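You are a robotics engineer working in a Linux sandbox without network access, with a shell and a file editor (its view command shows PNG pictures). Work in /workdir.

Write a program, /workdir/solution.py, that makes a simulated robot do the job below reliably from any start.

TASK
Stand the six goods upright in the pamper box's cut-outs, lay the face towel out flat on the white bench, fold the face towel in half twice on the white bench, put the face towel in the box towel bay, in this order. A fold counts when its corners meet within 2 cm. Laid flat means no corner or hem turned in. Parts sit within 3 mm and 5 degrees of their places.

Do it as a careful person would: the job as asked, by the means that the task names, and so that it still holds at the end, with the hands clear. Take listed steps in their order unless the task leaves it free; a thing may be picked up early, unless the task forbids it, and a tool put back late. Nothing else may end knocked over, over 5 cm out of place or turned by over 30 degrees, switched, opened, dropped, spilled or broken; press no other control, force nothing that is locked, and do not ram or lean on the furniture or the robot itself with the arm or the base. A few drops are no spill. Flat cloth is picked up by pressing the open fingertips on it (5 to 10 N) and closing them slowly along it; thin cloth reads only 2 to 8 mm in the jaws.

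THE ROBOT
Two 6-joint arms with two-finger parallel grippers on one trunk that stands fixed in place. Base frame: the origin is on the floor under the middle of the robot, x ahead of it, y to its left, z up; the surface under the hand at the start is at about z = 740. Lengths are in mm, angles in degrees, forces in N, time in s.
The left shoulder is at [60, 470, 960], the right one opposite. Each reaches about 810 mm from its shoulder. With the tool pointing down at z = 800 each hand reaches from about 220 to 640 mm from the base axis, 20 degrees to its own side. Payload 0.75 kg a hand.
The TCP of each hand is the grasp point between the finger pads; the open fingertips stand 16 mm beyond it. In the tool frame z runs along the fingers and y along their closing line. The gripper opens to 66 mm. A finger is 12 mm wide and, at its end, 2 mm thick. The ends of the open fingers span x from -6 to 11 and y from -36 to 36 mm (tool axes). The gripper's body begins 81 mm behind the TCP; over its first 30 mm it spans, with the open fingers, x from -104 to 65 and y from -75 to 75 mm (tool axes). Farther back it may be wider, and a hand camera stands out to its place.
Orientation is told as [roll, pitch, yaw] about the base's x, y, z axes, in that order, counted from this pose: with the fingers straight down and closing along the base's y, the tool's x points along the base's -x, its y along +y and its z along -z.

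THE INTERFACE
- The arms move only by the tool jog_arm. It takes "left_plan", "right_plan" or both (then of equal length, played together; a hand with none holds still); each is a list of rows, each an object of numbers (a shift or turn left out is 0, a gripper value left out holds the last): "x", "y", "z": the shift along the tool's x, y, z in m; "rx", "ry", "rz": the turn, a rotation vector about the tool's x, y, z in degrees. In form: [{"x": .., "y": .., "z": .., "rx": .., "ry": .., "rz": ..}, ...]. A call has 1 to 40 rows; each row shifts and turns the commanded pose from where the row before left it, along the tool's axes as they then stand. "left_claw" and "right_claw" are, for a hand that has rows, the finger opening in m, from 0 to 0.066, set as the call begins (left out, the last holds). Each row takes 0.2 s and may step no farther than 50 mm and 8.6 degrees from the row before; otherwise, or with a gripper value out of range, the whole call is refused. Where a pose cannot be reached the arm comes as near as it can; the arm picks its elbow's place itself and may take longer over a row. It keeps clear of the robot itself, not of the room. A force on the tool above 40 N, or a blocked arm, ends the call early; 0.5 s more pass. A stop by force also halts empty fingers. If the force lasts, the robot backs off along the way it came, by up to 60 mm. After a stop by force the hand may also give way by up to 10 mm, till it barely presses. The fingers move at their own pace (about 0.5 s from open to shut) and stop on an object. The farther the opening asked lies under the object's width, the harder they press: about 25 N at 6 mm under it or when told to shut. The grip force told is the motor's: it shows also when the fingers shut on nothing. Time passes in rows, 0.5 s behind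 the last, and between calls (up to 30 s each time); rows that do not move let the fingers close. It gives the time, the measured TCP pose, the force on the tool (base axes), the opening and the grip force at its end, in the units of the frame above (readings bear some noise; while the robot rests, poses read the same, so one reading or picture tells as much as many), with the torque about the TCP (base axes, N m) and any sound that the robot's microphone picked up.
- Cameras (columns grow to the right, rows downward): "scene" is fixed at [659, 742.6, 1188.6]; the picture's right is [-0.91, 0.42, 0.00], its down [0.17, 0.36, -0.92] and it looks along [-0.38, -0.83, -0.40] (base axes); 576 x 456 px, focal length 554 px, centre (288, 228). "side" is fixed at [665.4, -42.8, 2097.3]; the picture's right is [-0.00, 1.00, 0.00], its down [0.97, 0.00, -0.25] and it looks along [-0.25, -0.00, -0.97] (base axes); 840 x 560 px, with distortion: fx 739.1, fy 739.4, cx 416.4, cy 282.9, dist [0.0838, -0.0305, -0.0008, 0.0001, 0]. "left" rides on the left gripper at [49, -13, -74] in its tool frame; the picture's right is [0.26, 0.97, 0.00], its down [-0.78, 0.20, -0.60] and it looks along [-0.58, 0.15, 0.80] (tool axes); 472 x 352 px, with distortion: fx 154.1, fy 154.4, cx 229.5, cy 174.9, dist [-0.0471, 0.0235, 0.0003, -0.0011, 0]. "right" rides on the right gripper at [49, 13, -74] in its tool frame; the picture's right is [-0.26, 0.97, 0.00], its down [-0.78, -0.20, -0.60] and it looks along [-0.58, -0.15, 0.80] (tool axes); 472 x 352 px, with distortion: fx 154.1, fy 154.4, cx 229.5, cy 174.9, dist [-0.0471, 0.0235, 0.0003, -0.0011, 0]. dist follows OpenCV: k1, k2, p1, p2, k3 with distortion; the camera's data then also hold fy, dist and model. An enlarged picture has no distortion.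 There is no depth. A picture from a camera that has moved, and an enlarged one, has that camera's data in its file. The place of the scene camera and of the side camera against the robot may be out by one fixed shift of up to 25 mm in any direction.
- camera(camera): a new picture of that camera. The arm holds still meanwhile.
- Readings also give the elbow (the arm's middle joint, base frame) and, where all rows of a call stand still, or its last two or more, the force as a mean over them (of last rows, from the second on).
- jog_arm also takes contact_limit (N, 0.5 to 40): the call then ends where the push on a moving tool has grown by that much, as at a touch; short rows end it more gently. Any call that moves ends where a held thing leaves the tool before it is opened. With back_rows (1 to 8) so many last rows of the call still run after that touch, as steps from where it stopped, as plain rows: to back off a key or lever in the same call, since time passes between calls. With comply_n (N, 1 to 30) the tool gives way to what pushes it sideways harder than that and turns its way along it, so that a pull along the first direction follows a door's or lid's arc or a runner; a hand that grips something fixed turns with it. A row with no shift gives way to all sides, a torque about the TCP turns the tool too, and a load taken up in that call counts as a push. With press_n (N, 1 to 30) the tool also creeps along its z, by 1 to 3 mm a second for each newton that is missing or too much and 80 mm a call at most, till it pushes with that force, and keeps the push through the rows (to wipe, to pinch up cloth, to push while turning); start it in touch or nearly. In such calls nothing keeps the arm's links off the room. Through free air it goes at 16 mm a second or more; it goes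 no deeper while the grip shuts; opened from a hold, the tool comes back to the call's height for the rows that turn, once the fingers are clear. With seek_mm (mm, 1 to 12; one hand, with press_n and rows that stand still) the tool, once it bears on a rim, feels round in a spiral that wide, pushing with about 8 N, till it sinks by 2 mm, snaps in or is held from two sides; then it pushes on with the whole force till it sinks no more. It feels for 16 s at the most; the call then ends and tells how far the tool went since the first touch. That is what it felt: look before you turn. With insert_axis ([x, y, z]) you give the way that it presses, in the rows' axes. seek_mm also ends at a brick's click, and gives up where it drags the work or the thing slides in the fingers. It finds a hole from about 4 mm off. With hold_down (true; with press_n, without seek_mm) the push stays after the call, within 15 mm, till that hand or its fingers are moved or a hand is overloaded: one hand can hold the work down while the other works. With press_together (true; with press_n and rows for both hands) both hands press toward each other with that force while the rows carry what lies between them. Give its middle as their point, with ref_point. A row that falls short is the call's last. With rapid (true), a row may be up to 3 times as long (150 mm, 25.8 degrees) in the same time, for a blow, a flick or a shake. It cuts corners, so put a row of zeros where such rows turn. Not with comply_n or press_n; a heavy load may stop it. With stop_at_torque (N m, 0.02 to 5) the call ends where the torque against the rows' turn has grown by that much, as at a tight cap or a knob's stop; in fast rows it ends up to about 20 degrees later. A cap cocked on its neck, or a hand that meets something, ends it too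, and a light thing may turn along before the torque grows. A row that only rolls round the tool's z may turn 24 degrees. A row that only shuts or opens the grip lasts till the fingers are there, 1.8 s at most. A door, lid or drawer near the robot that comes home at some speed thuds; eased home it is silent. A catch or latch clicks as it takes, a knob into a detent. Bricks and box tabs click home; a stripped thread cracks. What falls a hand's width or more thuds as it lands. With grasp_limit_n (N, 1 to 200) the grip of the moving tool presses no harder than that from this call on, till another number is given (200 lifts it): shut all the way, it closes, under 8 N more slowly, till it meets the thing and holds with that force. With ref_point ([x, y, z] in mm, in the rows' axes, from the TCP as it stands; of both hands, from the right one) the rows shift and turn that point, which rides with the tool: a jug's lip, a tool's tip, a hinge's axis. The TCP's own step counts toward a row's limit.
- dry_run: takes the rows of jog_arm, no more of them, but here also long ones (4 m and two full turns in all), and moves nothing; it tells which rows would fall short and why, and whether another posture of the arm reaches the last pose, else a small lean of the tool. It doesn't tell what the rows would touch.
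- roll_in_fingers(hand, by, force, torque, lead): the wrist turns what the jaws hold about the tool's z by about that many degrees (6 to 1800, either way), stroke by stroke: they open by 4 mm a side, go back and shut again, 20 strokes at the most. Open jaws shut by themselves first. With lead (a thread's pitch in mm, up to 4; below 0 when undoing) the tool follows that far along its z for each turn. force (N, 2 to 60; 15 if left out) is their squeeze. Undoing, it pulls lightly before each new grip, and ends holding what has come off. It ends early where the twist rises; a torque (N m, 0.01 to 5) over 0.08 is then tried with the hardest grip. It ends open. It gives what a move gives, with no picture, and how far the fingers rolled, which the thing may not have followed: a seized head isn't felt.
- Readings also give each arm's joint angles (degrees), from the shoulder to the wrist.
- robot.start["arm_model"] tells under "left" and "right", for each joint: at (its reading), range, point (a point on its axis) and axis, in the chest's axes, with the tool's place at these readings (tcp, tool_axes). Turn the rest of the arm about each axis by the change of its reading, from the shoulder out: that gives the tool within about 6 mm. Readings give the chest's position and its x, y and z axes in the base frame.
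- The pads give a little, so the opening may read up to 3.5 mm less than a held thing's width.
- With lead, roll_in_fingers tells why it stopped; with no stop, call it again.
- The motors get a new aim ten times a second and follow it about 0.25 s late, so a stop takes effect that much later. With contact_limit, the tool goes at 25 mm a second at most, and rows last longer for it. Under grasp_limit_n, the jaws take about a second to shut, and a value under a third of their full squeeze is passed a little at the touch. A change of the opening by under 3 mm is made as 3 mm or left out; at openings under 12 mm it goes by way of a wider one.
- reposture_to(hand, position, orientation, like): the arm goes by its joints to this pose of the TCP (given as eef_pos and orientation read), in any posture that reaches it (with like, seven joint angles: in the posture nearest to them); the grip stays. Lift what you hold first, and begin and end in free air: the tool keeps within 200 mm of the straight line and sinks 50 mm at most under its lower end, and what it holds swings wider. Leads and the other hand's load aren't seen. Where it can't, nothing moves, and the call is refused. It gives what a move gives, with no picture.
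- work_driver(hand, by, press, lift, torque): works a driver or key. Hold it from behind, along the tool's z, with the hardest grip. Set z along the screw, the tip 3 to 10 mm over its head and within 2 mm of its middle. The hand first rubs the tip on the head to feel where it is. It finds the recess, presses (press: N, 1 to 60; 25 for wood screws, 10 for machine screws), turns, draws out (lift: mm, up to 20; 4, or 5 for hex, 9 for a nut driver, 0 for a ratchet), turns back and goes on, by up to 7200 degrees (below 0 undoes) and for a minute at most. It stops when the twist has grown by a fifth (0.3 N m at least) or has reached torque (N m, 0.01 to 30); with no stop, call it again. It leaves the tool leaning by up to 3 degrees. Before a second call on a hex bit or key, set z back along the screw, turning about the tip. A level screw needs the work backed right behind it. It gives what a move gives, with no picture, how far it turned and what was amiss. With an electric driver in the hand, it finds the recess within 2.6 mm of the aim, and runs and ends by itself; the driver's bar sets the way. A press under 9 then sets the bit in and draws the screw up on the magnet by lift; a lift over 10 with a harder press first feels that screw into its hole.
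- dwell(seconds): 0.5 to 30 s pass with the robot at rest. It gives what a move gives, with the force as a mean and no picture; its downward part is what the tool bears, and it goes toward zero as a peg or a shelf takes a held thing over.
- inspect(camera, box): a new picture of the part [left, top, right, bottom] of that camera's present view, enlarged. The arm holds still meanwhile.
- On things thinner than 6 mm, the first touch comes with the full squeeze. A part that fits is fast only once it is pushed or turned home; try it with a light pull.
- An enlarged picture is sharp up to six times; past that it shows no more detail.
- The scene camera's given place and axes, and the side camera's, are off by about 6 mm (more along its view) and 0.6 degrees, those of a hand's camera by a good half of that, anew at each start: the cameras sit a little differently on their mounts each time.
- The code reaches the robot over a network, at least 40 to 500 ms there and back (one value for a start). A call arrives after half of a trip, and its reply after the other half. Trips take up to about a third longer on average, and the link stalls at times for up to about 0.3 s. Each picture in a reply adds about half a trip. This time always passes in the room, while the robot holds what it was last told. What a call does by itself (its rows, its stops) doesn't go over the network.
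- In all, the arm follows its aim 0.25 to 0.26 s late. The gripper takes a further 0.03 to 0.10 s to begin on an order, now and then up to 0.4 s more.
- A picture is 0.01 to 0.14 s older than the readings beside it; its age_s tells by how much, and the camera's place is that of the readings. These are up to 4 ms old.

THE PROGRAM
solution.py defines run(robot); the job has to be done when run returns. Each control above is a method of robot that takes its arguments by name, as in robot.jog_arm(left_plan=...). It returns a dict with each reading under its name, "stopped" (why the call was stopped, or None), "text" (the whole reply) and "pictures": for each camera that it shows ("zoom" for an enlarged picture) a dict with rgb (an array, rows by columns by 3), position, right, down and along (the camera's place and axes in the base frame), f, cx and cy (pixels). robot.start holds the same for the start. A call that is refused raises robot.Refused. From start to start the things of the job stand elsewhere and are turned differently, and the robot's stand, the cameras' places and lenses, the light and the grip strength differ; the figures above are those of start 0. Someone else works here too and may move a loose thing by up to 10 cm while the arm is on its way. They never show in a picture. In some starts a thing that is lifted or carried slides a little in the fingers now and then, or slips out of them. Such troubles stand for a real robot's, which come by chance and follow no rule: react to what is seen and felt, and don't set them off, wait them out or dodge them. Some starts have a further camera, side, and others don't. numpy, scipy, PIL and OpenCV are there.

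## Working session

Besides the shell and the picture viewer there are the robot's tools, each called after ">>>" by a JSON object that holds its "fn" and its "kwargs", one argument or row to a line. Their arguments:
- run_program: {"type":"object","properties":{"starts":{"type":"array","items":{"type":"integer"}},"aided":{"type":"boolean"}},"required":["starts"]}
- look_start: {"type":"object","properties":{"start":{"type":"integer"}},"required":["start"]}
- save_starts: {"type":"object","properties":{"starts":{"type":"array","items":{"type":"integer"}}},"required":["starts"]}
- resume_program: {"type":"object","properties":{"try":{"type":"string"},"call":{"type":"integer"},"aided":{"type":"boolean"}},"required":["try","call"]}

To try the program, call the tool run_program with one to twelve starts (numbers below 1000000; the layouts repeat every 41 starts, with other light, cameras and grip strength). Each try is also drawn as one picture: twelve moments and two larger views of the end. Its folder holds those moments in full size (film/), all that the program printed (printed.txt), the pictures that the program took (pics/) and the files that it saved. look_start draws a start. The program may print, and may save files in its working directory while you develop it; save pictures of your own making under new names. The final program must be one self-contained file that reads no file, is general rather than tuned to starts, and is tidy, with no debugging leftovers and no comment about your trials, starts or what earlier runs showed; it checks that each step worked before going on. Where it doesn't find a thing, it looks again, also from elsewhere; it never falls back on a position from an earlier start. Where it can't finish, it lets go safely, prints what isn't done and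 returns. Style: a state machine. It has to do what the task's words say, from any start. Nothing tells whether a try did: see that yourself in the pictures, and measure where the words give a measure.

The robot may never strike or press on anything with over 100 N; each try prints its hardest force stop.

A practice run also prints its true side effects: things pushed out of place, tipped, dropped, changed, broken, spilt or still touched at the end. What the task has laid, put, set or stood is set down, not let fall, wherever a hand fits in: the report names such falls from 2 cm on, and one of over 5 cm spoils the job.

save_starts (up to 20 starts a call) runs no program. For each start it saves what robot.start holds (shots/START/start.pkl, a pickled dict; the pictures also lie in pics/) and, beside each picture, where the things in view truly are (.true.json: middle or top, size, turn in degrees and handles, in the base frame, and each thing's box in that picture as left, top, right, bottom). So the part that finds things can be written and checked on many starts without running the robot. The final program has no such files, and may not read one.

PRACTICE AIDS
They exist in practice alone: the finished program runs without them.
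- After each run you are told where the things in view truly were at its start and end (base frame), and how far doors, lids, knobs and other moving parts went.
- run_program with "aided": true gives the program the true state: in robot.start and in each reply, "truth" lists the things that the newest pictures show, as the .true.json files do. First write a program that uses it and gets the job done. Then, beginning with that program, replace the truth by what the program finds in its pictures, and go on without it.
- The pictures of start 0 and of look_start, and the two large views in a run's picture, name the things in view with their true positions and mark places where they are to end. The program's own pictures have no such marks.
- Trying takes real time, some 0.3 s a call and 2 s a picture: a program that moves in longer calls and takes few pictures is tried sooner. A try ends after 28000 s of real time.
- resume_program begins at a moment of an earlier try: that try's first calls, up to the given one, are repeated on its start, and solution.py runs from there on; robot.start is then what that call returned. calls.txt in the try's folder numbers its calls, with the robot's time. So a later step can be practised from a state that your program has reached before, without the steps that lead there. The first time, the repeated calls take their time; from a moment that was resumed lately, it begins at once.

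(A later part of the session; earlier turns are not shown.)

```bash
cd /workdir && cat src/70_goods.py
```

```text
# ------------------------------------------------------------------ the goods

HIGH = 900.0
CLEAR = 0.32


def resting(arm):
    return tool([300, 430 * arm.side, 1020], 0)


class Packing:
    """The states that put the goods into the box. Each gives the next state."""

    def obstacles(self, but=None):
        goods = {**self.loose, **{good: self.box @ good.seat for good in self.seated}}
        return [(BOX, self.box)] + [(good, T) for good, T in goods.items() if good is not but]

    def rest(self, *arms):
        """Lift the hands away to their own sides."""
        places = {arm: resting(arm) for arm in arms or self.rig.arms}
        away = {arm: T for arm, T in places.items() if abs(difference(arm.goal, T)).max() > 10}
        if away:
            self.rig.travel(away, HIGH + 20, 40)

    def view_of(self, arm, spot, height, aside=0.0, tilt=0.0):
        """A pose from which the hand's camera sees a spot of the bench clear of the fingers."""
        facing = arm.bearing(spot) + aside
        tilts = sorted(range(-15, 50, 5), key=lambda other: abs(other - tilt))
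        back = toward(facing) * (height - BENCH)
        poses = [tool(at_height(spot, height) - back * np.tan(np.radians(t)), facing, t) for t in tilts]
        return max(poses, key=lambda T: min(arm.ease(T), 8))

    def views_of(self, points, count, height, arms=None):
        """Look at the points from so many places, with one hand after the other."""
        plans, views = vantages(arms or self.rig.arms, points, count, height), []
        for arm in sorted(self.rig.arms, key=lambda arm: arm.side * arm.goal[1, 3]):
            for T in sorted((T for chosen, T in plans if chosen is arm), key=lambda T: arm.joints(T)[5]):
                self.rest(*[other for other in self.rig.arms if other is not arm])
                self.rig.travel({arm: T}, HIGH - 40, 40, {arm: 66})
                views.append(self.rig.look(arm, points))
        return views

    def calibrate(self):
        """Find the cameras on their mounts and the joints' offsets, by looking at the fingers and the box."""
        rig = self.rig
        rig.resync(*rig.arms)
        rig.travel({arm: tool([330, 360 * arm.side, 1030], 0) for arm in rig.arms}, HIGH, claws=dict.fromkeys(rig.arms, 66))
        views = {arm: [rig.look(arm)] for arm in rig.arms}
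        guess = None
        for x, y, facing in ((350, -250, 50), (420, -150, 10), (300, -100, 30), (480, -250, 60)):
            rig.travel({rig.right: tool([x, y, 1030], facing, 15)}, HIGH)
            view = rig.look(rig.right)
            views[rig.right].append(view)
            sighted = (sight_box(view, T, 3.5) for T in box_guesses(views[rig.right]))
            guess = next((upright(at_height(T[:3, 3], BENCH), yaw_of(T)) for T in sighted if T is not None), None)
            if guess is not None:
                break
        if guess is None:
            raise Trouble("the box is not to be seen")
        sightings = []
        for arm in (rig.right, rig.left):
            spot = apply(guess, [0, 45, 0])
            for height, aside, tilt in ((1000, 0, 0), (930, 50, 10), (900, 0, 35), (930, -50, 10), (1060, -20, 30), (960, 25, 20)):
                rig.travel({arm: self.view_of(arm, spot, height, aside * -arm.side, tilt)}, HIGH)
                views[arm].append(rig.look(arm))
            self.rest(arm)
            if fit_camera(arm, views[arm]) < 0.5:
                raise Trouble("the fingers are not to be seen")
            sighted = [(view, sight_box(view, guess, 3.5)) for view in views[arm][-6:]]
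            found = [(view, inverse(view.eye) @ T) for view, T in sighted if T is not None]
            if len(found) < 4:
                raise Trouble("the box was not seen often enough")
            sightings += found
        self.box, misses = fit_joints(sightings, guess)
        log("calib", len(sightings), abs(misses).max(1), rig.left.offsets, rig.right.offsets)
        if np.percentile(abs(misses).max(1), 80) > 8:
            raise Trouble("the views of the box disagree")
        rig.resync(*rig.arms)
        self.home = self.box
        self.front = min(305.0, footprint(self.box)[:, 0].min())
        return self.survey

    def see_box(self, view, others=()):
        """Bring the box's pose up to date from a view; gives it as this view has it, or None."""
        others = [*others, *self.obstacles()[1:]]
        T, share, count = fit(BOX, self.box, [view], (6, 6, 1.5, 0.4, 0.4, 2), (8, 5, 3, 2, 2), others)
        log("box", difference(self.box, T), share, count)
        if share < 0.65 or count < 50:
            sighted = (sight_box(view, guess, 1.5, others) for guess in [self.box, *box_guesses([view])])
            T = next((T for T in sighted if T is not None and lean_of(T) < 3), None)
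            if T is None:
                return None
        self.box = upright(at_height(T[:3, 3], BENCH), yaw_of(T))
        return T

    def find_box(self):
        """Look for the box from above: where it was last, then all over the right hand's part of the bench."""
        arm = self.rig.right
        self.rest(self.rig.left)
        for spot in [self.box[:3, 3], *([x, y, BENCH] for x, y in product((400, 560), (-100, -400, 100)))]:
            self.rig.travel({arm: self.view_of(arm, spot, 1000)}, HIGH + 20)
            if self.see_box(self.rig.look(arm)) is not None:
                return
        raise Trouble("the box is not to be seen")

    def seek(self, good, views, in_box=False):
        """Find a good in the views and keep its pose; a doubtful find is looked at again from close by."""
        T, merit = find_good(good, views, self.box, self.obstacles(good), in_box)
        log("found", good.name, T, merit)
        if T is not None and (merit < 0.55 or lies(T)):
            views = views + self.views_of(self.around(good, T, 45), 2, 940, [self.rig.right])
            T, merit = find_good(good, views, self.box, self.obstacles(good), in_box)
            log("again", good.name, T, merit)
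        if T is not None:
            self.loose[good] = T
            self.front = min(self.front, T[0, 3] - good.radius)

    def survey(self):
        """Find the box and all goods that are not in their cut-outs, looking farther afield if need be."""
        arm, views = self.rig.right, []
        self.look_again, self.loose = self.survey, {}
        self.find_box()
        rounds = [[(430, -180, 30, 10), (480, -420, 0, 10), (250, -420, 0, 0), (250, -200, 20, 0)],
                  [(590, -170, 25, 30), (600, -400, 0, 25), (480, -600, -15, 10), (260, -600, -20, 0)],
                  [(400, 0, 50, 15), (280, -40, 40, 0), (500, 30, 45, 35), (330, 140, 60, 30)], []]
        for stops in rounds:
            for x, y, facing, tilt in stops:
                self.rig.travel({arm: tool([x, y, 1010], facing, tilt)}, HIGH, claws={arm: 66})
                views.append(self.rig.look(arm))
            if not stops:
                views = self.views_of(footprint(self.box) + UP * 20, 3, 980, [arm])
            for good in GOODS[::-1]:
                if good not in self.seated and good not in self.loose:
                    self.seek(good, views, not stops)
            if len(self.loose) + len(self.seated) == len(GOODS):
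                return self.choose
        raise Trouble("not all goods are to be seen")

    def nearer_place(self, goods):
        """Where the box can slide past these {good: pose} so that its empty cut-outs are in easy reach."""
        arm, best = self.rig.right, (np.inf, self.box)
        seats = np.array([good.seat[:3, 3] for good in GOODS if good not in self.seated])
        for x, y in product(range(-180, 21, 20), range(-240, 1, 20)):
            end = shifted(self.box, [x, y, 0])
            holes = apply(end, seats)
            far = np.maximum([arm.distance(hole) - 600 for hole in holes], 0)
            cost = (far ** 2).mean() / 10 + np.hypot(x, y) / 4
            steady = holes[:, 0].min() > self.front + 10 and footprint(end)[:, 0].min() > max(200, self.front - 70)
            if cost < best[0] and (steady or x == y == 0) and slide_is_free(self.box, end, goods):
                if x == y == 0 or wall_grasp(arm, self.box, end, [*goods.items()])[1] is not None:
                    best = (cost, end)
        return best

    def free_spots(self, good):
        """Places on the bench, in easy reach and away from all else, to stand a good on."""
        spots = [[x, y, BENCH] for x in range(340, 541, 50) for y in range(-540, -200, 40)]
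        things = self.obstacles(good)
        rooms = [min(clearance(np.array([spot]) + UP * 15, things), 90) - 0.1 * (spot[1] + 540) for spot in spots]
        return [pose(spots[k]) for k in np.argsort(rooms)[::-1][:2]]

    def choose(self):
        """Take the next good, low ones first; before that bring the box within reach."""
        arm = self.rig.right
        waiting = [good for good in GOODS if good in self.loose]
        if not waiting:
            self.check_seats(self.seated)
            return self.return_box if self.stowed else self.park_box
        good = waiting[0]
        far = arm.distance(apply(self.box, good.seat[:3, 3]))
        if far > 645:
            end = self.nearer_place(self.loose)[1]
            if arm.distance(apply(end, good.seat[:3, 3])) < far - 25:
                self.box_target = end
                return self.shift_box
        if far > 690:
            without = {good: self.nearer_place({g: T for g, T in self.loose.items() if g is not good})[0] for good in waiting}
            good = min(without, key=without.get)
            far = arm.distance(apply(self.box, good.seat[:3, 3]))
        self.good, self.to_box = good, far <= 690
        return self.pick

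    def plan_carry(self):
        """Plan the way into the cut-out or, where one grasp won't do for that, to a free spot. Tells if there is one."""
        arm, good = self.rig.right, self.good
        start, obstacles, spots = self.loose[good], self.obstacles(good), self.free_spots(good)
        plan = best_carry(arm, good, start, [self.box @ good.seat], obstacles) if self.to_box else (np.inf,)
        if plan[0] > (40 if good in self.restood else 28):
            self.to_box = False
            plan = best_carry(arm, good, start, spots, obstacles)
        if plan[1] is None and lies(start):
            middle = floor_at(self.box, apply(start, UP * good.height / 2))
            turns = [about(2, arm.bearing(spot[:3, 3]) + 180 - heading(start[:3, 2])) for spot in spots]
            plan = best_carry(arm, good, start, [S @ R @ shifted(start, -middle) for S, R in zip(spots, turns)], obstacles)
        if plan[1] is not None:
            log("plan", good.name, self.to_box, plan[0], plan[1].tilt, plan[1].width)
            _, self.grasp, self.loose[good], self.target = plan
        return plan[1] is not None

    def make_room(self):
        """Move what hems a good in: the nearest other good or the box."""
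        arm, good = self.rig.right, self.good
        middle = apply(self.loose[good], UP * good.height / 2)
        gaps = [(clearance(middle[None], [thing]), thing[0]) for thing in self.obstacles(good)]
        gap, thing = min((entry for entry in gaps if entry[1] not in self.seated), key=first)
        if gap < 110 and thing is BOX:
            ends = [shifted(self.box, 70 * toward(angle)) for angle in range(0, 360, 30)]
            ends = [T for T in ends if footprint(T)[:, 0].min() > max(200, self.front - 70) and slide_is_free(self.box, T, self.loose)]
            ends = [T for T in ends if clearance(middle[None], [(BOX, T)]) > gap + 30 and T[1, 3] < self.home[1, 3] + 10]
            self.slide_box(sorted(ends, key=lambda T: arm.distance(T[:3, 3])))
            return self.pick
        if gap < 110:
            self.good, self.to_box = thing, False
            if self.plan_carry():
                return self.pick
        raise Trouble(f"there is no way to take the {good.name}")

    def shift_box(self):
        self.slide_box([self.box_target])
        return self.choose

    def slide_box(self, ends):
        """Hold the box by a long wall and slide it to the first of these poses to which the hand can bring it."""
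        rig, arm = self.rig, self.rig.right
        goods = self.obstacles()[1:]
        for _ in range(4):
            before = self.box
            holds = ((end, wall_grasp(arm, before, end, goods)[1]) for end in ends)
            end, hold = next((pair for pair in holds if pair[1] is not None), (None, None))
            if hold is None:
                raise Trouble("there is no way to hold the box")
            rig.travel({arm: shifted(before @ hold, UP * 75)}, HIGH, claws={arm: 40})
            seen = self.see_box(rig.look(arm))
            if seen is None:
                self.find_box()
            elif np.linalg.norm(seen[:3, 3] - before[:3, 3]) < 10:
                break
        else:
            raise Trouble("the box does not stay where it is")
        hand = seen @ hold
        rig.move({arm: [shifted(hand, UP * 22)]}, 18, {arm: WALL_OPENING})
        arm.learn(0.6)
        rig.move({arm: [hand]}, 8)
        rig.grip({arm: 0})
        log("wall", difference(hand, arm.now), arm.opening)
        if not 1.5 < arm.opening < 8:
            raise Trouble("the fingers missed the box's wall")
        held = inverse(arm.now) @ seen
        try:
            rig.move({arm: [shifted(end @ inverse(held), UP * 2)]}, 14)
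        finally:
            self.box = upright(at_height((arm.now @ held)[:3, 3], BENCH), yaw_of(arm.now @ held))
        log("slid", end, self.box)
        rig.grip({arm: WALL_OPENING})
        rig.shift(arm, UP * 80)
        if self.see_box(rig.look(arm)) is None:
            self.find_box()
        log("slid to", self.box)
        if np.linalg.norm(self.box[:3, 3] - end[:3, 3]) > 25:
            raise Trouble("the box did not come along")

    def around(self, good, T, margin):
        """Corners of the space that a good takes at pose T, with a margin."""
        side = 2 * (good.radius + margin)
        return apply(T, np.vstack([level(oblong(side, side), z) for z in (-margin, good.height + margin)]))

    def headroom(self, a, b, but=None):
        """The top of what stands near the way from a to b."""
        way = np.linspace(a[:2], b[:2], 30)
        tops = [apply(T, UP * good.height)[2] for good, T in self.obstacles(but)[1:]
                if np.linalg.norm(way - T[:2, 3], axis=1).min() < 95]
        return max([BENCH + WALL_TOP + 2, *tops])

    def pick(self):
        """Look at the good from close by, take it and lift it."""
        rig, arm, good = self.rig, self.rig.right, self.good
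        for _ in range(3):
            if not self.plan_carry():
                return self.make_room
            start = self.loose[good]
            hand = start @ self.grasp.pose
            top = self.headroom(start[:3, 3], start[:3, 3])
            rig.travel({arm: shifted(hand, UP * (top + 42 - hand[2, 3]))}, HIGH, claws={arm: 66})
            view = rig.look(arm, self.around(good, start, 14))
            guesses = [upright(start[:3, 3], yaw) @ pose(axes=start[:3, :3]) for yaw in (0, -8, 8)]
            seen, share = settle(good, guesses, [view], 10, self.obstacles(good))
            log("close", good.name, difference(start, seen), share)
            if share < CLEAR:
                raise Trouble(f"the {good.name} is not where it was")
            self.loose[good] = seen
            if self.grasp.cost(arm, seen, self.obstacles(good)) < np.inf:
                break
        else:
            raise Trouble(f"the {good.name} could not be made out")
        rig.move({arm: [shifted(seen @ self.grasp.pose, UP * (good.height - good.grip + 18))]}, 14, {arm: self.grasp.opening})
        arm.learn(0.6)
        seen, share = settle(good, [seen], [rig.look(arm, self.around(good, seen, 10))], 4, self.obstacles(good))
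        log("last", difference(self.loose[good], seen), share)
        if share < CLEAR - 0.04:
            raise Trouble(f"the {good.name} is no longer where it was")
        hand = seen @ self.grasp.pose
        rig.move({arm: [shifted(hand, UP * (good.height - good.grip + 10)), hand]}, 6)
        rig.correct([arm], 3)
        log("at grasp", difference(hand, arm.now))
        rig.grip({arm: 0})
        log("gripped", arm.opening, self.grasp.width)
        if not -5 < arm.opening - self.grasp.width < 2:
            raise Trouble(f"the fingers missed the {good.name}")
        slip = difference(arm.now, hand)
        self.held = pose(slip[:3] * [1, 0, 1]) @ inverse(self.grasp.pose)
        del self.loose[good]
        return self.insert if self.to_box else self.set_down

    def carry(self, T):
        """Carry the held good, low over what is in the way, to pose T."""
        arm = self.rig.right
        foot = self.headroom((arm.now @ self.held)[:3, 3], T[:3, 3]) + 22
        hand = T @ inverse(self.held)
        self.rig.travel({arm: hand}, foot + hand[2, 3] - T[2, 3], 20)

    def see_held(self):
        """Bring up to date how the good sits in the fingers."""
        arm, good = self.rig.right, self.good
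        if arm.opening < self.grasp.width - 8:
            raise Trouble(f"the {good.name} slipped out of the fingers")
        view = self.rig.look(arm, self.around(good, arm.now @ self.held, 10))
        log("held", good.name, difference(self.held, in_fingers(good, self.held, view)))
        self.held = in_fingers(good, self.held, view)

    def insert(self):
        """Dip the held good's foot into its cut-out, slide it to the wall, set it upright and lower it."""
        rig, arm, good = self.rig, self.rig.right, self.good
        depth = INSERT_TOP - HOLE_FLOOR
        seat = inverse(self.box) @ self.target
        for attempt in range(6):
            before = self.box
            if self.grasp.cost(arm, before @ seat, self.obstacles()[1:]) == np.inf:
                raise Trouble(f"the cut-out for the {good.name} is out of reach")
            self.carry(shifted(before @ seat, UP * (depth + 22)))
            self.see_held()
            box = self.see_box(rig.look(arm), [(good, arm.now @ self.held)])
            if box is None:
                self.find_box()
            if box is None or np.linalg.norm(apply(box, seat[:3, 3]) - apply(before, seat[:3, 3])) > 20:
                continue
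            mouth = upright(apply(box @ seat, UP * depth), yaw_of(box @ seat))
            entry, way = tilted_entry(arm, good, mouth, self.held, self.obstacles())
            back = inverse(self.held)
            for height in (12, 6):
                rig.move({arm: [shifted(entry, UP * height - 3 * way) @ back]}, 6)
                log("hover", difference(arm.goal @ self.held, arm.now @ self.held))
                arm.learn(0.5)
            rig.move({arm: [shifted(entry, -UP * 3 - 3 * way) @ back]}, 3, press=0.3)
            log("dipped", difference(shifted(entry, -3 * way), arm.now @ self.held))
            rig.shift(arm, 7 * way, 2, press=0.3)
            log("wall", difference(entry, arm.now @ self.held))
            rig.move({arm: [shifted(mouth, -UP * 7 + 2 * way) @ back]}, 3, press=0.3)
            off = difference(mouth, arm.now @ self.held)
            log("upright", attempt, good.name, off)
            if off[2] < -3.5:
                rig.move({arm: [upright(at_height((arm.now @ self.held)[:3, 3], mouth[2, 3] - depth), yaw_of(mouth)) @ back]}, 3, press=0.3)
                off = difference(mouth, arm.now @ self.held)
                log("bottom", good.name, off)
                if off[2] < 4 - depth:
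                    break
            rig.move({arm: [shifted(arm.now, UP * (25 - off[2]))]}, 6)
        else:
            raise Trouble(f"the {good.name} does not go into its cut-out")
        rig.grip({arm: self.grasp.opening})
        rig.shift(arm, UP * 75, 14)
        self.seated.append(good)
        self.held = None
        self.check_seats([good])
        return self.choose

    def check_seats(self, goods):
        """See, from where the hand is or else from above, that these goods stand home in their cut-outs."""
        arm = self.rig.right

        def shows_home(good):
            T, share, count = fit(good, box @ good.seat, [view], (1, 1, 5, 1, 1, 1), others=self.obstacles(good))
            log("seated", good.name, difference(box @ good.seat, T), share, count)
            return share > 0.4 and count > 20 and difference(box @ good.seat, T)[2] < 6

        for aside in (0, 40, -40, 80, None):
            view = self.rig.look(arm)
            box = self.see_box(view)
            goods = [good for good in goods if box is None or not shows_home(good)]
            if not goods:
                return
            if aside is not None:
                self.rig.travel({arm: self.view_of(arm, apply(self.box, [0, 70, 0]), 950, aside)}, HIGH, claws={arm: 66})
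        if box is not None:
            self.seated = [good for good in self.seated if good not in goods]
        raise Trouble(f"the {goods[0].name} is not to be seen in its cut-out")

    def set_down(self):
        """Set the held good down on the bench."""
        rig, arm, good = self.rig, self.rig.right, self.good
        self.carry(shifted(self.target, UP * 25))
        self.see_held()
        hand = self.target @ inverse(self.held)
        rig.move({arm: [shifted(hand, UP * 9)]}, 6)
        arm.learn(0.6)
        rig.move({arm: [hand]}, 3, press=0.3)
        self.loose[good] = pose(at_height((arm.now @ self.held)[:3, 3], self.target[2, 3]), self.target[:3, :3])
        self.restood.add(good)
        self.held = None
        rig.grip({arm: self.grasp.opening})
        rig.shift(arm, UP * 75, 14)
        return self.finish if self.failure else self.choose

    def put_back(self):
        """Lift the held good clear and choose a free spot for it."""
        arm = self.rig.right
        self.rig.shift(arm, UP * max(0, BENCH + 70 - (arm.now @ self.held)[2, 3]), 8)
        cost, self.target = self.grasp.easiest(arm, self.free_spots(self.good), self.obstacles())
        return self.set_down

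    def park_box(self):
        """Slide the box to the right, so that both hands have room for the towel."""
        self.look_again = self.park_box
        arm, goods = self.rig.right, self.obstacles()[1:]
        self.find_box()
        places = [upright([x, -410, BENCH], yaw_of(self.box)) for x in np.arange(max(self.front + 140, 380), 600, 25)]
        places.sort(key=lambda T: min(wall_grasp(arm, self.box, T, goods)[0], 500) / 4 - stow_route(arm, T)[0])
        self.slide_box(places)
        self.rest(arm)
        return self.inspect_towel

    def return_box(self):
        """Slide the box back to where it stood."""
        self.look_again = self.return_box
        self.find_box()
        if np.linalg.norm(self.box[:3, 3] - self.home[:3, 3]) > 38:
            shifts = [size * toward(angle) for size in (0, 15, 30) for angle in (-135, -90, 180)]
            self.slide_box([shifted(self.home, shift) for shift in shifts[2:]])
            return self.return_box
        return self.finish
```

```bash
cd /workdir && cat src/00_head.py src/10_arm.py src/50_rig.py
```

```text
from contextlib import suppress
from functools import cached_property, lru_cache
from itertools import permutations, product

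import cv2
import numpy as np
from scipy.ndimage import gaussian_filter1d, maximum_filter1d, minimum_filter1d
from scipy.optimize import least_squares
from scipy.spatial import ConvexHull
from scipy.spatial.transform import Rotation
# ------------------------------------------------------------------ geometry

UP = np.array([0.0, 0.0, 1.0])
FINGERTIPS = np.array([3.4, 0.0, 16.0])


class Trouble(Exception):
    """A step that did not work; the state machine decides how to go on."""


class Stopped(Trouble):
    """A move that the robot ended early."""


def first(entry):
    return entry[0]


def unit(v):
    return np.asarray(v, float) / (np.linalg.norm(v, axis=-1, keepdims=True) + 1e-12)


def wrap(angle, period=360.0):
    return (angle + period / 2) % period - period / 2


def heading(v):
    return float(np.degrees(np.arctan2(v[1], v[0])))


def toward(angle):
    return np.array([np.cos(np.radians(angle)), np.sin(np.radians(angle)), 0.0])


def at_height(p, z):
    return np.array([p[0], p[1], z], float)


def turn(vector):
    return Rotation.from_rotvec(vector, degrees=True).as_matrix()


def turn_vector(matrix):
    return Rotation.from_matrix(matrix).as_rotvec(degrees=True)


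def pose(place=(0, 0, 0), axes=None):
    T = np.eye(4)
    T[:3, 3] = place
    if axes is not None:
        T[:3, :3] = axes
    return T


def about(axis, angle):
    """The pose that is turned about axis 0, 1 or 2."""
    c, s = np.cos(np.radians(angle)), np.sin(np.radians(angle))
    i, j = (axis + 1) % 3, (axis + 2) % 3
    T = np.eye(4)
    T[i, i], T[i, j], T[j, i], T[j, j] = c, -s, s, c
    return T


def inverse(T):
    return pose(-T[:3, :3].T @ T[:3, 3], T[:3, :3].T)


def apply(T, points):
    return np.asarray(points, float) @ T[:3, :3].T + T[:3, 3]


def shifted(T, shift):
    return pose(T[:3, 3] + shift, T[:3, :3])


def nudge(change):
    """The pose made of a shift and a turn vector."""
    return pose(change[:3], turn(change[3:]))


def difference(A, B):
    """The shift and the turn vector that lead from A to B, in the axes of A."""
    change = inverse(A) @ B
    return np.concatenate([change[:3, 3], turn_vector(change[:3, :3])])


def upright(place, yaw):
    return pose(place) @ about(2, yaw)


def yaw_of(T):
    return heading(T[:2, 0])


def lean_of(T):
    return float(np.degrees(np.arccos(np.clip(T[2, 2], -1, 1))))


def lies(T):
    return lean_of(T) > 45


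def blend(A, B, share):
    part = turn(turn_vector(B[:3, :3] @ A[:3, :3].T) * share)
    return pose(A[:3, 3] + share * (B[:3, 3] - A[:3, 3]), part @ A[:3, :3])


def tool(place, facing, tilt=0.0):
    """A tool pose whose camera looks along `facing`; with tilt the fingers point that way too."""
    return pose(place) @ about(2, facing) @ about(1, 180 - tilt)


def tips_at(place, facing, lean=0.0, way=0.0):
    """The tool pose that has the fingertips at a place, leaning so that they point toward `way`."""
    return pose(place, turn(lean * toward(way - 90))) @ tool([0, 0, 0], facing) @ pose(-FINGERTIPS)


# ------------------------------------------------------------------ arms


def told_pose(picture):
    axes = Rotation.from_matrix(np.transpose([picture["right"], picture["down"], picture["along"]]))
    return pose(picture["position"], axes.as_matrix())


class Lens:
    """How points in a camera's frame map to its pixels."""

    def __init__(self, picture):
        self.size = np.array(np.shape(picture["rgb"])[1::-1])
        self.focal = np.array([picture["f"], picture.get("fy", picture["f"])])
        self.centre = np.array([picture["cx"], picture["cy"]])
        self.dist = np.array(picture.get("dist", np.zeros(5)), float)

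    def project(self, points):
        x, y = np.moveaxis(points[..., :2] / np.maximum(points[..., 2:], 1e-3), -1, 0).clip(-9, 9)
        k1, k2, p1, p2, k3 = self.dist
        r2 = np.minimum(x * x + y * y, 4)
        scale = 1 + r2 * (k1 + r2 * (k2 + r2 * k3))
        bent = [x * scale + 2 * p1 * x * y + p2 * (r2 + 2 * x * x), y * scale + p1 * (r2 + 2 * y * y) + 2 * p2 * x * y]
        return np.stack(bent, -1) * self.focal + self.centre

    def rays(self, pixels):
        flat = (np.reshape(pixels, (-1, 1, 2)) - self.centre) / self.focal
        straight = cv2.undistortPoints(flat, np.eye(3), self.dist)[:, 0]
        return unit(np.column_stack([straight, np.ones(len(straight))]))


class Arm:
    """Kinematics and state of one arm.

    The joints are: azimuth, lean of the upper arm, bend of the elbow, roll of the forearm, pitch
    and roll of the wrist. They truly stand `offsets` away from where the motors read them. `goal`
    is the true pose that is wanted and `aim` what the robot was told to get there.
    """

    def __init__(self, name, start):
        model = start["arm_model"][name]
        points = np.array(model["point"]) + start["chest position"]
        self.name = name
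        self.side = 1 if name == "left" else -1
        self.shoulder = points[1]
        self.upper = np.linalg.norm(points[3] - points[1])
        self.fore = np.linalg.norm(points[5] - points[3])
        self.hand = np.linalg.norm(np.array(model["tcp"]) - model["point"][5])
        self.offsets = np.zeros(6)
        self.read(start)
        self.camera = self.camera_as_told = inverse(self.reading) @ told_pose(start["pictures"][name])
        self.lens = Lens(start["pictures"][name])
        self.halt()
        used = [0, 1, 3, 4, 5, 6]
        zero = np.array(model["at"])[used] - self.joints(self.reading)
        zero[[0, 3, 5]] = 0
        self.limits = np.array(model["range"])[used] - zero[:, None]

    def read(self, reply):
        angles = Rotation.from_euler("xyz", reply[self.name + "_orientation"], degrees=True)
        self.reading = pose(reply[self.name + "_eef_pos"], angles.as_matrix()) @ about(1, 180)
        self.force = np.array(reply[self.name + "_contact_force"])
        self.opening = reply[self.name + "_gripper_width"]
        self.squeeze = reply[self.name + "_grip_force"]

    def forward(self, q):
        elbow = upright(self.shoulder, q[0]) @ about(1, q[1]) @ pose(UP * self.upper)
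        wrist = elbow @ about(1, q[2]) @ pose(UP * self.fore)
        return wrist @ about(2, q[3]) @ about(1, q[4]) @ about(2, q[5]) @ pose(UP * self.hand)

    def wrist(self, T):
        return T[:3, 3] - self.hand * T[:3, 2] - self.shoulder

    def forearm(self, T):
        """Points from the wrist toward the elbow."""
        azimuth, lean = self.joints(T)[:2]
        elbow = apply(about(2, azimuth) @ about(1, lean), UP * self.upper)
        return self.shoulder + np.linspace(self.wrist(T), elbow, 6)[:4]

    def joints(self, T):
        w = self.wrist(T)
        a, b, d = self.upper, self.fore, np.linalg.norm(w)
        bend = np.arccos(np.clip((d * d - a * a - b * b) / (2 * a * b), -1, 1))
        lean = np.arctan2(np.hypot(w[0], w[1]), w[2]) - np.arctan2(b * np.sin(bend), a + b * np.cos(bend))
        R = (about(2, heading(w)) @ about(1, np.degrees(lean + bend)))[:3, :3].T @ T[:3, :3]
        rest = np.arctan2(R[1, 2], R[0, 2]), np.arccos(np.clip(R[2, 2], -1, 1)), np.arctan2(R[2, 1], -R[2, 0])
        return np.array([heading(w), *np.degrees([lean, bend, *rest])])

    def ease(self, T):
        """Degrees by which the pose stays off joint limits, a straight elbow and a straight wrist."""
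        q = self.joints(T) - self.offsets
        room = np.minimum(q - self.limits[:, 0], self.limits[:, 1] - q).min()
        beyond = max(0.0, np.linalg.norm(self.wrist(T)) - self.upper - self.fore)
        return min(room - 3, (q[2] - 18) / 2, q[4] - 15, 100 - abs(q[3])) - beyond

    def ease_along(self, poses):
        """The least ease of poses between which the wrist must not roll the long way round."""
        rolls = [self.joints(T)[5] for T in poses]
        return min(100 - abs(np.diff(rolls)).max(initial=0), *map(self.ease, poses))

    def within_reach(self, T):
        """The pose, drawn toward the shoulder if the elbow would have to be straight."""
        w = self.wrist(T)
        most = np.sqrt(max((self.upper + self.fore - 6) ** 2 - w[2] ** 2, 1))
        return shifted(T, -toward(heading(w)) * max(0.0, np.hypot(w[0], w[1]) - most))

    def reaching(self, place, facing, least=0):
        """The pose with the fingertips at a place that leans outward no more than the reach demands."""
        tried = []
        for lean in range(least, 60, 5):
            T = tips_at(place, facing, lean, self.bearing(place))
            tried.append((self.ease(T), T))
            if tried[-1][0] > 4:
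                break
        return max(tried, key=first)[1]

    def leg(self, A, B):
        """The way from A to B as a function of the share gone; wide turns go the way the joints can."""
        a, b = self.joints(A), self.joints(B)
        if abs(b[5] - a[5]) < 100:
            return lambda share: blend(A, B, share)
        return lambda share: pose(blend(A, B, share)[:3, 3], self.forward(a + share * (b - a))[:3, :3])

    def bearing(self, place):
        return heading(np.asarray(place)[:2] - self.shoulder[:2])

    def distance(self, place):
        return float(np.linalg.norm(np.asarray(place)[:2] - self.shoulder[:2]))

    def truly(self, reading):
        return self.forward(self.joints(reading) + self.offsets)

    @property
    def now(self):
        return self.truly(self.reading)

    @property
    def tips(self):
        return apply(self.now, FINGERTIPS)

    def halt(self):
        self.aim, self.goal = self.reading, self.now
        self.trim, self.slack = np.zeros(6), np.zeros(6)

    def command(self, T, press=0.0):
        """The aim for the next goal: each joint is told to lead by what weight and friction take away."""
        q = self.joints(self.within_reach(T))
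        lever = self.distance(T[:3, 3] - 100 * T[:3, 2]) / 1000
        lead = np.array([0.15, 0.26 - lever + press, -0.11, 0.2, 0.27, 0.22])
        play = np.array([0.28, 3.6 * lever - 0.13, 0.9, 0.36, 0.48, 0.45])
        self.slack = np.clip(self.slack + 5 * (q - self.joints(self.within_reach(self.goal))), -play, 0)
        self.goal = T
        return self.within_reach(self.forward(q - self.offsets + lead + self.slack + self.trim))

    def learn(self, gain=1.0):
        """Make later aims allow for what the joints now lack, in free air."""
        lack = self.joints(self.within_reach(self.goal)) - self.joints(self.now)
        self.trim = (self.trim + gain * lack).clip(-1.2, 1.2)


def row(before, after):
    values = difference(before, after) / [1000, 1000, 1000, 1, 1, 1]
    return dict(zip(("x", "y", "z", "rx", "ry", "rz"), map(float, values)))

# ------------------------------------------------------------------ moving and looking


class Rig:
    """The robot's controls, in true poses."""

    def __init__(self, robot):
        self.robot = robot
        self.left, self.right = self.arms = [Arm(name, robot.start) for name in ("left", "right")]

    def take(self, reply):
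        for arm in self.arms:
            arm.read(reply)
        return reply

    def play(self, paths, claws=None, **options):
        """Send {arm: aims}, all equally many."""
        aims = {arm: [arm.aim] for arm in paths}
        for step in zip(*paths.values()):
            parts = max(rows_for(aims[arm][-1], aim, 49, 8.4) for arm, aim in zip(paths, step))
            for arm, aim in zip(paths, step):
                aims[arm] += [blend(aims[arm][-1], aim, (k + 1) / parts) for k in range(parts)]
        for begin in range(0, len(aims[arm]) - 1, 40):
            call = {arm.name + "_claw": float(np.clip(width, 0, 66)) / 1000 for arm, width in (claws or {}).items()}
            for arm in paths:
                part = aims[arm][begin:begin + 41]
                call[arm.name + "_plan"] = [row(*pair) for pair in zip(part, part[1:])]
                arm.aim = part[-1]
            reply = self.take(self.robot.jog_arm(**call, **options))
            if reply["stopped"] or "out of reach" in reply["text"]:
                for arm in paths:
                    arm.halt()
                raise Stopped(reply["stopped"] or "a pose is out of reach")

    def move(self, routes, speed=30.0, claws=None, press=0.0, **options):
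        """Take each arm of {arm: true poses} along straight lines through its poses, leg by leg together.

        The speed is in mm a row. With `press` the shoulder leads downward by so many degrees more.
        """
        paths = {arm: [] for arm in routes}
        for ends in zip(*routes.values()):
            legs = {arm: arm.leg(arm.goal, end) for arm, end in zip(routes, ends)}
            count = max(rows_for(way(s), way(s + 0.2), speed / 5, 1.0) for way in legs.values() for s in (0, 0.4, 0.8))
            steps = np.arange(1, count + 1) / count
            for arm, way in legs.items():
                paths[arm] += [arm.command(way(s), press) for s in steps - 0.08 * np.sin(2 * np.pi * steps)]
        self.play(paths, claws, **options)

    def travel(self, targets, height, speed=30.0, claws=None):
        """Go to {arm: true pose}, and sideways only at this height or above it."""
        routes = {}
        for arm, T in targets.items():
            routes[arm] = [shifted(end, UP * max(0.0, height - end[2, 3])) for end in (arm.goal, T)] + [T]
            arm.trim = np.zeros(6)
        self.move(routes, speed, claws)

    def shift(self, arm, by, speed=20.0, **options):
        self.move({arm: [shifted(arm.goal, by)]}, speed, **options)

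    def grip(self, claws, **options):
        self.play({arm: [arm.aim] * 3 for arm in claws}, claws, **options)

    def correct(self, arms, tolerance, tries=2):
        """Work off what the soft joints leave between the goals and where the tools are."""
        for _ in range(tries):
            astray = [arm for arm in arms if np.linalg.norm(arm.goal[:3, 3] - arm.now[:3, 3]) > tolerance]
            if not astray:
                return
            for arm in astray:
                arm.learn()
            self.play({arm: [arm.command(arm.goal)] for arm in astray})

    def resync(self, *arms):
        """Tell the arms, which are in free air, their aims anew."""
        for arm in arms:
            arm.halt()
            angles = Rotation.from_matrix((arm.aim @ about(1, -180))[:3, :3]).as_euler("xyz", degrees=True)
            self.take(self.robot.reposture_to(hand=arm.name, position=arm.aim[:3, 3].tolist(), orientation=angles.tolist()))

    def look(self, arm, at=None):
        """A picture of the hand's camera, enlarged round the points `at` if given."""
        if at is None:
            picture = self.robot.camera(camera=arm.name)["pictures"][arm.name]
        else:
            pixels = arm.lens.project(apply(inverse(arm.now @ arm.camera), at))
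            size = arm.lens.size
            half = size * np.clip((np.ptp(pixels, axis=0) / size).max(), 0.2, 1) / 2
            middle = np.clip((pixels.min(0) + pixels.max(0)) / 2, half, size - half)
            box = [int(round(edge)) for edge in (*(middle - half), *(middle + half))]
            picture = self.robot.inspect(camera=arm.name, box=box)["pictures"]["zoom"]
        arm.reading = told_pose(picture) @ inverse(arm.camera_as_told)
        return View(picture, arm)


def rows_for(A, B, shift, angle):
    """How many rows lead from A to B if each may shift and turn so far."""
    sizes = np.linalg.norm(difference(A, B).reshape(2, 3), axis=1)
    return max(1, int(np.ceil((sizes / [shift, angle]).max())))
```

```bash
cd /workdir && cat src/45_cloth.py src/30_view.py; cat off.py; cat spr.py; cat lay.py
```

```text
# ------------------------------------------------------------------ finding the towel

SIDE = 297.0


class Tip:
    """A sharp point of the towel's outline, with the heading that leads from it into the cloth."""

    def __init__(self, place, inward, merit):
        self.place, self.inward, self.merit = at_height(place, BENCH), inward, merit

    def moved(self, T):
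        return Tip(apply(T, self.place), self.inward + yaw_of(T), self.merit)


class Outline:
    """The towel's outline at height z round a place, as far as all the views agree on it.

    Its points run anticlockwise, 1 mm apart; `sure` tells which of them are edges of the cloth
    rather than of the views. What is darker than `darkest` does not count as cloth.
    """

    def __init__(self, views, place, reach, z=BENCH + 3, darkest=-9.0):
        chart = Chart(place[:2] - reach, place[:2] + reach, max(0.5, reach / 200))
        seen, bare = np.zeros((2, *chart.spots.shape[:2]), bool)
        for view in views:
            teal, shown = chart.paint(view, np.minimum(view.teal, (view.colours[..., 0] - darkest) / 4), z)
            seen |= shown
            bare |= shown & (teal < 0)
        loops = cv2.findContours((seen & ~bare).astype(np.uint8), cv2.RETR_EXTERNAL, cv2.CHAIN_APPROX_NONE)[0]
        loop = max(loops, key=cv2.contourArea, default=np.zeros((1, 1, 2), np.int32))
        self.area = cv2.contourArea(loop) * chart.cell ** 2
        if self.area < 400:
            raise Trouble("the towel is not to be seen")
        cells = loop[:, 0, ::-1]
        sure = cv2.dilate(bare.astype(np.uint8), np.ones((3, 3)))[cells[:, 0], cells[:, 1]]
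        points = gaussian_filter1d(chart.low + chart.cell * cells, 1.5, axis=0, mode="wrap")
        along = np.concatenate([[0], np.linalg.norm(np.diff(points, axis=0), axis=1).cumsum()])
        steps = np.arange(0, along[-1], 1.0)
        self.points = np.transpose([np.interp(steps, along, values) for values in (*points.T, np.full(len(along), BENCH))])
        self.sure = np.interp(steps, along, sure) > 0.5
        moments = cv2.moments(self.points[:, :2].astype(np.float32))
        self.middle = np.array([moments["m10"], moments["m01"], BENCH * moments["m00"]]) / moments["m00"]

    def tips(self):
        """The places where two straight edges meet sharply at about a right angle."""
        def at(step):
            return np.roll(self.points, -step, 0)

        ahead, behind = unit(at(16) - at(4)), unit(at(-16) - at(-4))
        sine = np.cross(ahead, behind)[:, 2]
        angle = np.degrees(np.arctan2(sine, (ahead * behind).sum(1)))
        meet = at(4) + ahead * (np.cross(at(-4) - at(4), behind)[:, 2] / np.maximum(sine, 0.1))[:, None]
        blunt = np.linalg.norm(meet - self.points, axis=1)
        bent = abs(np.cross(ahead, at(10) - at(4))[:, 2]) + abs(np.cross(behind, at(-10) - at(-4))[:, 2])
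        merit = np.exp(-((angle - 90) / 35) ** 2 - (blunt / 4) ** 2 - (bent / 2) ** 2)
        merit *= minimum_filter1d(self.sure, 25, mode="wrap")
        peaks = np.flatnonzero((merit > 0.1) & (merit == maximum_filter1d(merit, 25, mode="wrap")))
        return [Tip(meet[k], heading(ahead[k] + behind[k]), merit[k]) for k in peaks]

    def bulges(self):
        """The places that stand out farthest from the middle, as tips of little merit."""
        far = np.linalg.norm(self.points - self.middle, axis=1)
        inward = np.roll(self.points, 30, 0) + np.roll(self.points, -30, 0) - 2 * self.points
        return [Tip(self.points[k], heading(inward[k]), 0.07) for k in np.flatnonzero(far == maximum_filter1d(far, 81, mode="wrap"))]

    def line(self, a, b, band):
        """The straight edge that runs within a band from a to b, as a point and a direction."""
        point, way, length = (a + b) / 2, unit(b - a), np.linalg.norm(b - a)
        points = self.points[self.sure & (abs((self.points - point) @ way) < length / 2)]
        for width in (band, max(band / 2, 2), max(band / 4, 2)):
            points = points[abs(np.cross(way, points - point)[:, 2]) < width]
            if len(points) < 0.3 * length:
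                raise Trouble("an edge of the towel is not straight")
            x, y, *point = cv2.fitLine(points[:, :2].astype(np.float32), cv2.DIST_HUBER, 1, 0.01, 0.01)[:, 0]
            point, way = at_height(point, BENCH), np.array([x, y, 0.0]) * np.sign(x * way[0] + y * way[1])
        return point, way

    def corners(self):
        """Where its four sides meet, anticlockwise from the near right one."""
        box = level(cv2.boxPoints(cv2.minAreaRect(self.points[:, :2].astype(np.float32))), BENCH)
        box = sorted(box, key=lambda corner: wrap(heading(corner - box.mean(0))))
        sides = [self.line(0.92 * a + 0.08 * b, 0.08 * a + 0.92 * b, 30) for a, b in zip(box, np.roll(box, -1, 0))]
        return np.array([crossing(sides[k - 1], sides[k]) for k in range(4)])


def crossing(one, other):
    (p, u), (q, v) = one, other
    return p + u * np.cross(q - p, v)[2] / np.cross(u, v)[2]


def creases(views, corners, z, margin):
    """The length of the edges that show on the towel's top at height z, farther than the margin from its sides."""
    chart = Chart(corners[:, :2].min(0), corners[:, :2].max(0), 1.0)
    inward = -side_normals(corners[:, :2])[:, :2]
    inside = (chart.spots @ inward.T - (corners[:, :2] * inward).sum(1)).min(-1) > margin
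    lengths = []
    for view in views:
        bright, shown = chart.paint(view, view.colours[..., 0], z)
        slope = np.hypot(*np.gradient(cv2.GaussianBlur(bright, (0, 0), 1.0)))
        step = slope - cv2.GaussianBlur(slope, (0, 0), 5)
        lengths.append(((step > 0.018) & inside & (cv2.erode(np.uint8(shown), np.ones((13, 13))) > 0)).sum() / 3)
    return np.median(lengths)


def find_tips(views, place):
    """The tips that lie on the bench: those that different views put at the same place."""
    found = [tip for view in views for tip in Outline([view], place, 260).tips()]
    tips = []
    for tip in sorted(found, key=lambda tip: -tip.merit):
        same = [other for other in found if np.linalg.norm(other.place - tip.place) < 7]
        if all(np.linalg.norm(other.place - tip.place) > 12 for other in tips):
            inward = heading(sum(other.merit * toward(other.inward) for other in same))
            tips.append(Tip(tip.place, inward, sum(other.merit for other in same) / len(views)))
    return tips

# ------------------------------------------------------------------ pictures


def sample(image, pixels):
    """The image at pixel positions, counted from its corner."""
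    flat = (np.reshape(pixels, (-1, 2)) - 0.5).astype(np.float32)
    rows = -(-len(flat) // 1000)
    table = np.resize(flat, (rows, 1000, 2))
    values = cv2.remap(image, table, None, cv2.INTER_LINEAR, borderMode=cv2.BORDER_REPLICATE)
    return values.reshape(rows * 1000, -1)[:len(flat)].reshape(np.shape(pixels)[:-1] + image.shape[2:])


class View:
    """One picture of a hand camera."""

    def __init__(self, picture, arm):
        self.arm, self.reading, self.opening = arm, arm.reading, arm.opening
        self.rgb = np.asarray(picture["rgb"])
        self.lens = Lens(picture)
        self.smooth = cv2.GaussianBlur(self.rgb.astype(np.float32), (0, 0), 0.6)
        white = cv2.GaussianBlur(cv2.dilate(self.smooth.max(2), np.ones((25, 25))), (0, 0), 10) + 20
        red, green, blue = cv2.split(self.smooth / white[..., None])
        self.tones = cv2.merge([(red + green + blue) / 3, 1.5 * (red - green), 1.5 * (blue - green)])
        self.locate()

    def locate(self):
        self.hand = self.arm.truly(self.reading)
        self.eye = self.hand @ self.arm.camera

    def project(self, points):
        return self.lens.project((np.asarray(points, float) - self.eye[:3, 3]) @ self.eye[:3, :3])

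    def ground(self, pixels, z):
        rays = self.lens.rays(pixels) @ self.eye[:3, :3].T
        return self.eye[:3, 3] + rays * (z - self.eye[2, 3]) / np.minimum(rays[:, 2:], -0.02)

    def inside(self, pixels, border=2):
        return ((pixels > border) & (pixels < self.lens.size - border)).all(-1)

    def unhidden(self, points, others=(), margin=1.5):
        """Which points are in the picture and behind neither the fingers nor the other (shape, pose)s."""
        free = self.inside(self.project(points))
        for shape, T in [(fingers(self.opening), self.hand), *others]:
            back = inverse(T)
            free[free] = ~hidden(apply(back, points[free]), apply(back, self.eye[:3, 3]), shape.solids, margin)
        return free

    @cached_property
    def colours(self):
        """Logarithmic brightness, redness and blueness of each pixel against the bench's white."""
        grid = np.stack(np.meshgrid(*[np.linspace(3, n - 3, 40) for n in self.lens.size]), -1).reshape(-1, 2)
        spots = self.ground(grid, BENCH)
        on_bench = (abs(spots[:, 0] - 560) < 280) & (abs(spots[:, 1]) < 600)
        logs = np.log(self.smooth + 8)
        red, green, blue = cv2.split(logs)
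        colours = cv2.merge([logs.max(2), red - green, blue - green])
        found = sample(colours, grid[on_bench] if on_bench.sum() > 50 else grid)
        found = found[(found[:, 0] > np.percentile(found[:, 0], 90) - 0.5) & (abs(found[:, 1] - 0.03) < 0.25)]
        return colours - (np.median(found, 0) if len(found) else np.float32([5.2, 0, 0]))

    @cached_property
    def teal(self):
        """Positive where a pixel has the towel's colour."""
        _, red, blue = cv2.split(self.colours)
        strong = cv2.blur(((red < -0.27) & (abs(blue) < 0.13)).astype(np.float32), (31, 31)) > 0.02
        return np.where(strong, np.minimum(-0.14 - red, 0.13 - abs(blue - 0.02)), -0.1).astype(np.float32)

    def edges(self, shape, T, others=()):
        """The shape's edge points that should show: own points, pixels, normals in the picture, light."""
        points, along, light = shape.seen_from(apply(inverse(T), self.eye[:3, 3]))
        world = apply(T, points)
        pixels = self.project(world)
        keep = self.inside(pixels) if others is None else self.unhidden(world, others)
        normals = unit(self.project(apply(T, points + 0.1 * along)) - pixels)[:, ::-1] * [1, -1]
        light = np.sign(((self.project(apply(T, points + 0.1 * light)) - pixels) * normals).sum(1).round(9))
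        return points[keep], pixels[keep], normals[keep], light[keep]

    def contrast(self, pixels, normals, light, gap=1.0):
        """How clearly the picture changes across these pixels."""
        step = sample(self.tones, pixels + gap * normals) - sample(self.tones, pixels - gap * normals)
        return np.where(light == 0, np.linalg.norm(step, axis=-1), np.maximum(step[..., 0] * light, 0))

    def nearest_edges(self, pixels, normals, light, window):
        """For each pixel the clearest near edge along its normal, and how much to trust it."""
        steps = np.arange(-window - 0.5, window + 0.6, 0.5)
        lines = pixels[:, None] + steps[:, None] * normals[:, None]
        strength = self.contrast(lines, normals[:, None], light[:, None]) * self.inside(lines, 1)
        before, here, after = strength[:, :-2], strength[:, 1:-1], strength[:, 2:]
        merit = (here >= before) * (here > after) * here / (here + 0.1) * np.exp(-(steps[1:-1] / window) ** 2)
        best = np.arange(len(pixels)), merit.argmax(1)
        before, here, after = before[best], here[best], after[best]
        fine = (0.25 * (after - before) / np.maximum(2 * here - before - after, 1e-6)).clip(-0.25, 0.25)
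        trust = np.clip((here - 0.02) / 0.04, 0, 1) * (merit[best] > 0)
        return pixels + (steps[1:-1][best[1]] + fine)[:, None] * normals, trust


def fit(shape, start, views, spread, windows=(8, 5, 3, 2), others=()):
    """Move a shape until its edges lie on those in the views.

    `spread` tells how far it may stray from `start` in each of its six freedoms. Gives the pose,
    the share of its edge points that were met, and their number.
    """
    spread = np.array(spread, float)
    free = np.flatnonzero(spread)
    change = np.zeros(6)
    for window in windows:
        matches = []
        for view in views:
            points, pixels, normals, light = view.edges(shape, start @ nudge(change), others)
            if len(points):
                matches.append((view, points, normals, *view.nearest_edges(pixels, normals, light, window)))
        if not matches:
            return start, 0.0, 0
        trust = np.concatenate([match[4] for match in matches])

        def misses(change):
            T = start @ nudge(change)
            return np.concatenate([((v.project(apply(T, p)) - found) * n).sum(1) for v, p, n, found, _ in matches])

        miss = misses(change)
        slopes = np.transpose([(misses(change + 0.01 * np.eye(6)[k]) - miss) / 0.01 for k in free])
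        move = np.zeros(len(free))
        for scale in np.array([0.6, 0.4, 0.3, 0.2, 0.2, 0.2]) * window:
            weight = trust / (1 + ((miss + slopes @ move) / scale) ** 2) / (0.5 * window) ** 2
            firm = (slopes.T * weight) @ slopes + np.diag(spread[free] ** -2)
            move = -np.linalg.solve(firm, slopes.T @ (weight * miss) + change[free] / spread[free] ** 2)
        change[free] += move
    met = trust * (abs(misses(change)) < 0.8)
    return start @ nudge(change), float(met.mean()), int(met.sum())
import lib,pickle,cv2,copy,numpy as np
from vw import views as _views, mont
exec(open('exp/hook.py').read(),lib.__dict__)
lib._CLK[0]=-1
def states(run):
    out=[]
    with open(f'runs/{run}/states.pkl','rb') as f:
        while True:
            try: s=pickle.load(f)
            except EOFError: return out
            out.append(s)
def job_of(s):
    arms={n:object.__new__(lib.Arm) for n in s[2]}
    for n,a in arms.items(): a.__dict__.update(lib._unpack(s[2][n],arms))
    return lib._unpack(s[3],arms)
def view(v,job):
    arm=copy.copy(getattr(job.rig,v['name']));arm.reading=v['reading'];arm.opening=v['opening'];arm.offsets=v['offsets'];arm.camera=v['camera']
    L=v['lens'];p=dict(rgb=cv2.imdecode(v['png'],1),f=L['focal'][0],fy=L['focal'][1],cx=L['centre'][0],cy=L['centre'][1],dist=L['dist'])
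    w=lib.View(p,arm);w.call=v['call'];w.towel=v.get('towel');return w
def overlay(v,items,others=(),scale=1):
    im=cv2.resize(v.rgb[:,:,::-1],None,fx=scale,fy=scale,interpolation=cv2.INTER_CUBIC)
    for sh,T in items:
        for p in v.edges(sh,T,others)[1]: cv2.circle(im,(int(p[0]*scale),int(p[1]*scale)),1,(0,0,255),-1)
    return im
import sys,glob,re,numpy as np,ast
def corners(l):
    m=re.search(r'T (\[\[.*\]\])',l);return np.array(ast.literal_eval(m[1].replace(' ',',')),float)
rows=[]
for d in sorted(sum([glob.glob(f'runs/{a}*') for a in sys.argv[1:]],[])):
    L=open(d+'/log.txt').read().splitlines();on=False;n=0
    for l in L:
        w=l.split()
        if w[2]=='tips' and '| T' in l: C=corners(l);tips=[list(map(float,t.split())) for t in re.findall(r'\[([^\[\]]*)\]',l[:l.index('|')])];op=re.search(r'open (\S+)',l)[1]
        if w[2]=='pair': P=np.array([list(map(float,t.split())) for t in re.findall(r'\[([^\[\]]*)\]',l)])
        if w[2]=='==' and w[3]=='spread': on=True;n+=1;pin='';half='';call=w[0]
        if on and w[2]=='pinched': pin=re.findall(r'\[(-?[\d.]+) ',l[:l.index('|')])
        if on and w[2]=='hang': half=w[3]
        if on and w[2] in('laid','TROUBLE'):
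            on=False;D=np.linalg.norm(P[:,None,:2]-C[:,:2],axis=2);k=D.argmin(1)
            mer=[min(tips,key=lambda t:np.hypot(t[0]-p[0],t[1]-p[1]))[3] for p in P]
            res=re.search(r'open (\S+)',l)[1] if w[2]=='laid' else 'X '+' '.join(w[3:])[:30]
            kind='nocorner' if D.min(1).max()>15 else 'diag' if (k[0]-k[1])%2==0 else 'adj'
            rows.append((kind,res,f"{d[5:].replace('_start','s')}@{call}#{n} from {op} k{k} d{D.min(1).round()} m{mer} sep {np.linalg.norm(P[0]-P[1]):.0f} jaw {' '.join(pin)} half {half}"))
for r in sorted(rows):
    if not(r[0]=='adj' and r[1][0]!='X' and float(r[1])>=.95): print(*r)
print('good adj',[r[2].split(' half ')[1] for r in rows if r[0]=='adj' and r[1][0]!='X' and float(r[1])>=.95])
import sys,glob,re,numpy as np,ast
# per-layer offsets in towel axes (u = fold-2 ahead, v = outward along fold-1 normal), rel. to mean
def corners(l):
    m=re.search(r'T (\[\[.*\]\])',l);return np.array(ast.literal_eval(m[1].replace(' ',',')),float)
def parse(l):
    m=re.findall(r'(\d):\[(\S+) (\S+)\]',l);return {int(k):np.array([float(a),float(b)]) for k,a,b in m},[int(k) for k,_,_ in m]
R=np.array([[-1,1],[-1,-1]])/2**.5
for d in sorted(sum([glob.glob(f'runs/{a}*') for a in sys.argv[1:]],[])):
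    L=open(d+'/log.txt').read().splitlines();b=None
    for l in L:
        if 'before stow' in l and 'SPREAD' in l:
            b,order=parse(l);sp=re.search(r'SPREAD (\S+)',l)[1];pin=''
        if b and ' pinched ' in l: pin=re.search(r'\[\[(\S+)',l)[1]
        if b and ' route ' in l: rt=' '.join(l.split()[3:6:2])
        if b and 'verdict' in l:
            f=lambda c:' '.join('%3.0f,%3.0f'%tuple(c[k]-np.mean([c[j] for j in order[1:]],0)) for k in order)
            bb={k:np.array([-(v[0]+v[1]),-(v[0]-v[1])])/2**.5 for k,v in b.items()}
            if 'SPREAD' in l:
                a,_=parse(l);aa={k:np.array([v[0]+v[1],v[0]-v[1]])/2**.5 for k,v in a.items()}
                print(d[5:].replace('_start','s').ljust(6),f(bb),f'({sp}) ->',f(aa),'(%s)'%re.search(r'SPREAD (\S+)',l)[1],'open',pin,rt,l[l.rfind('z'):].replace(' ',''))
            else: print(d[5:],f(bb),'-> BAD',pin,l.split()[3])
            b=None
```

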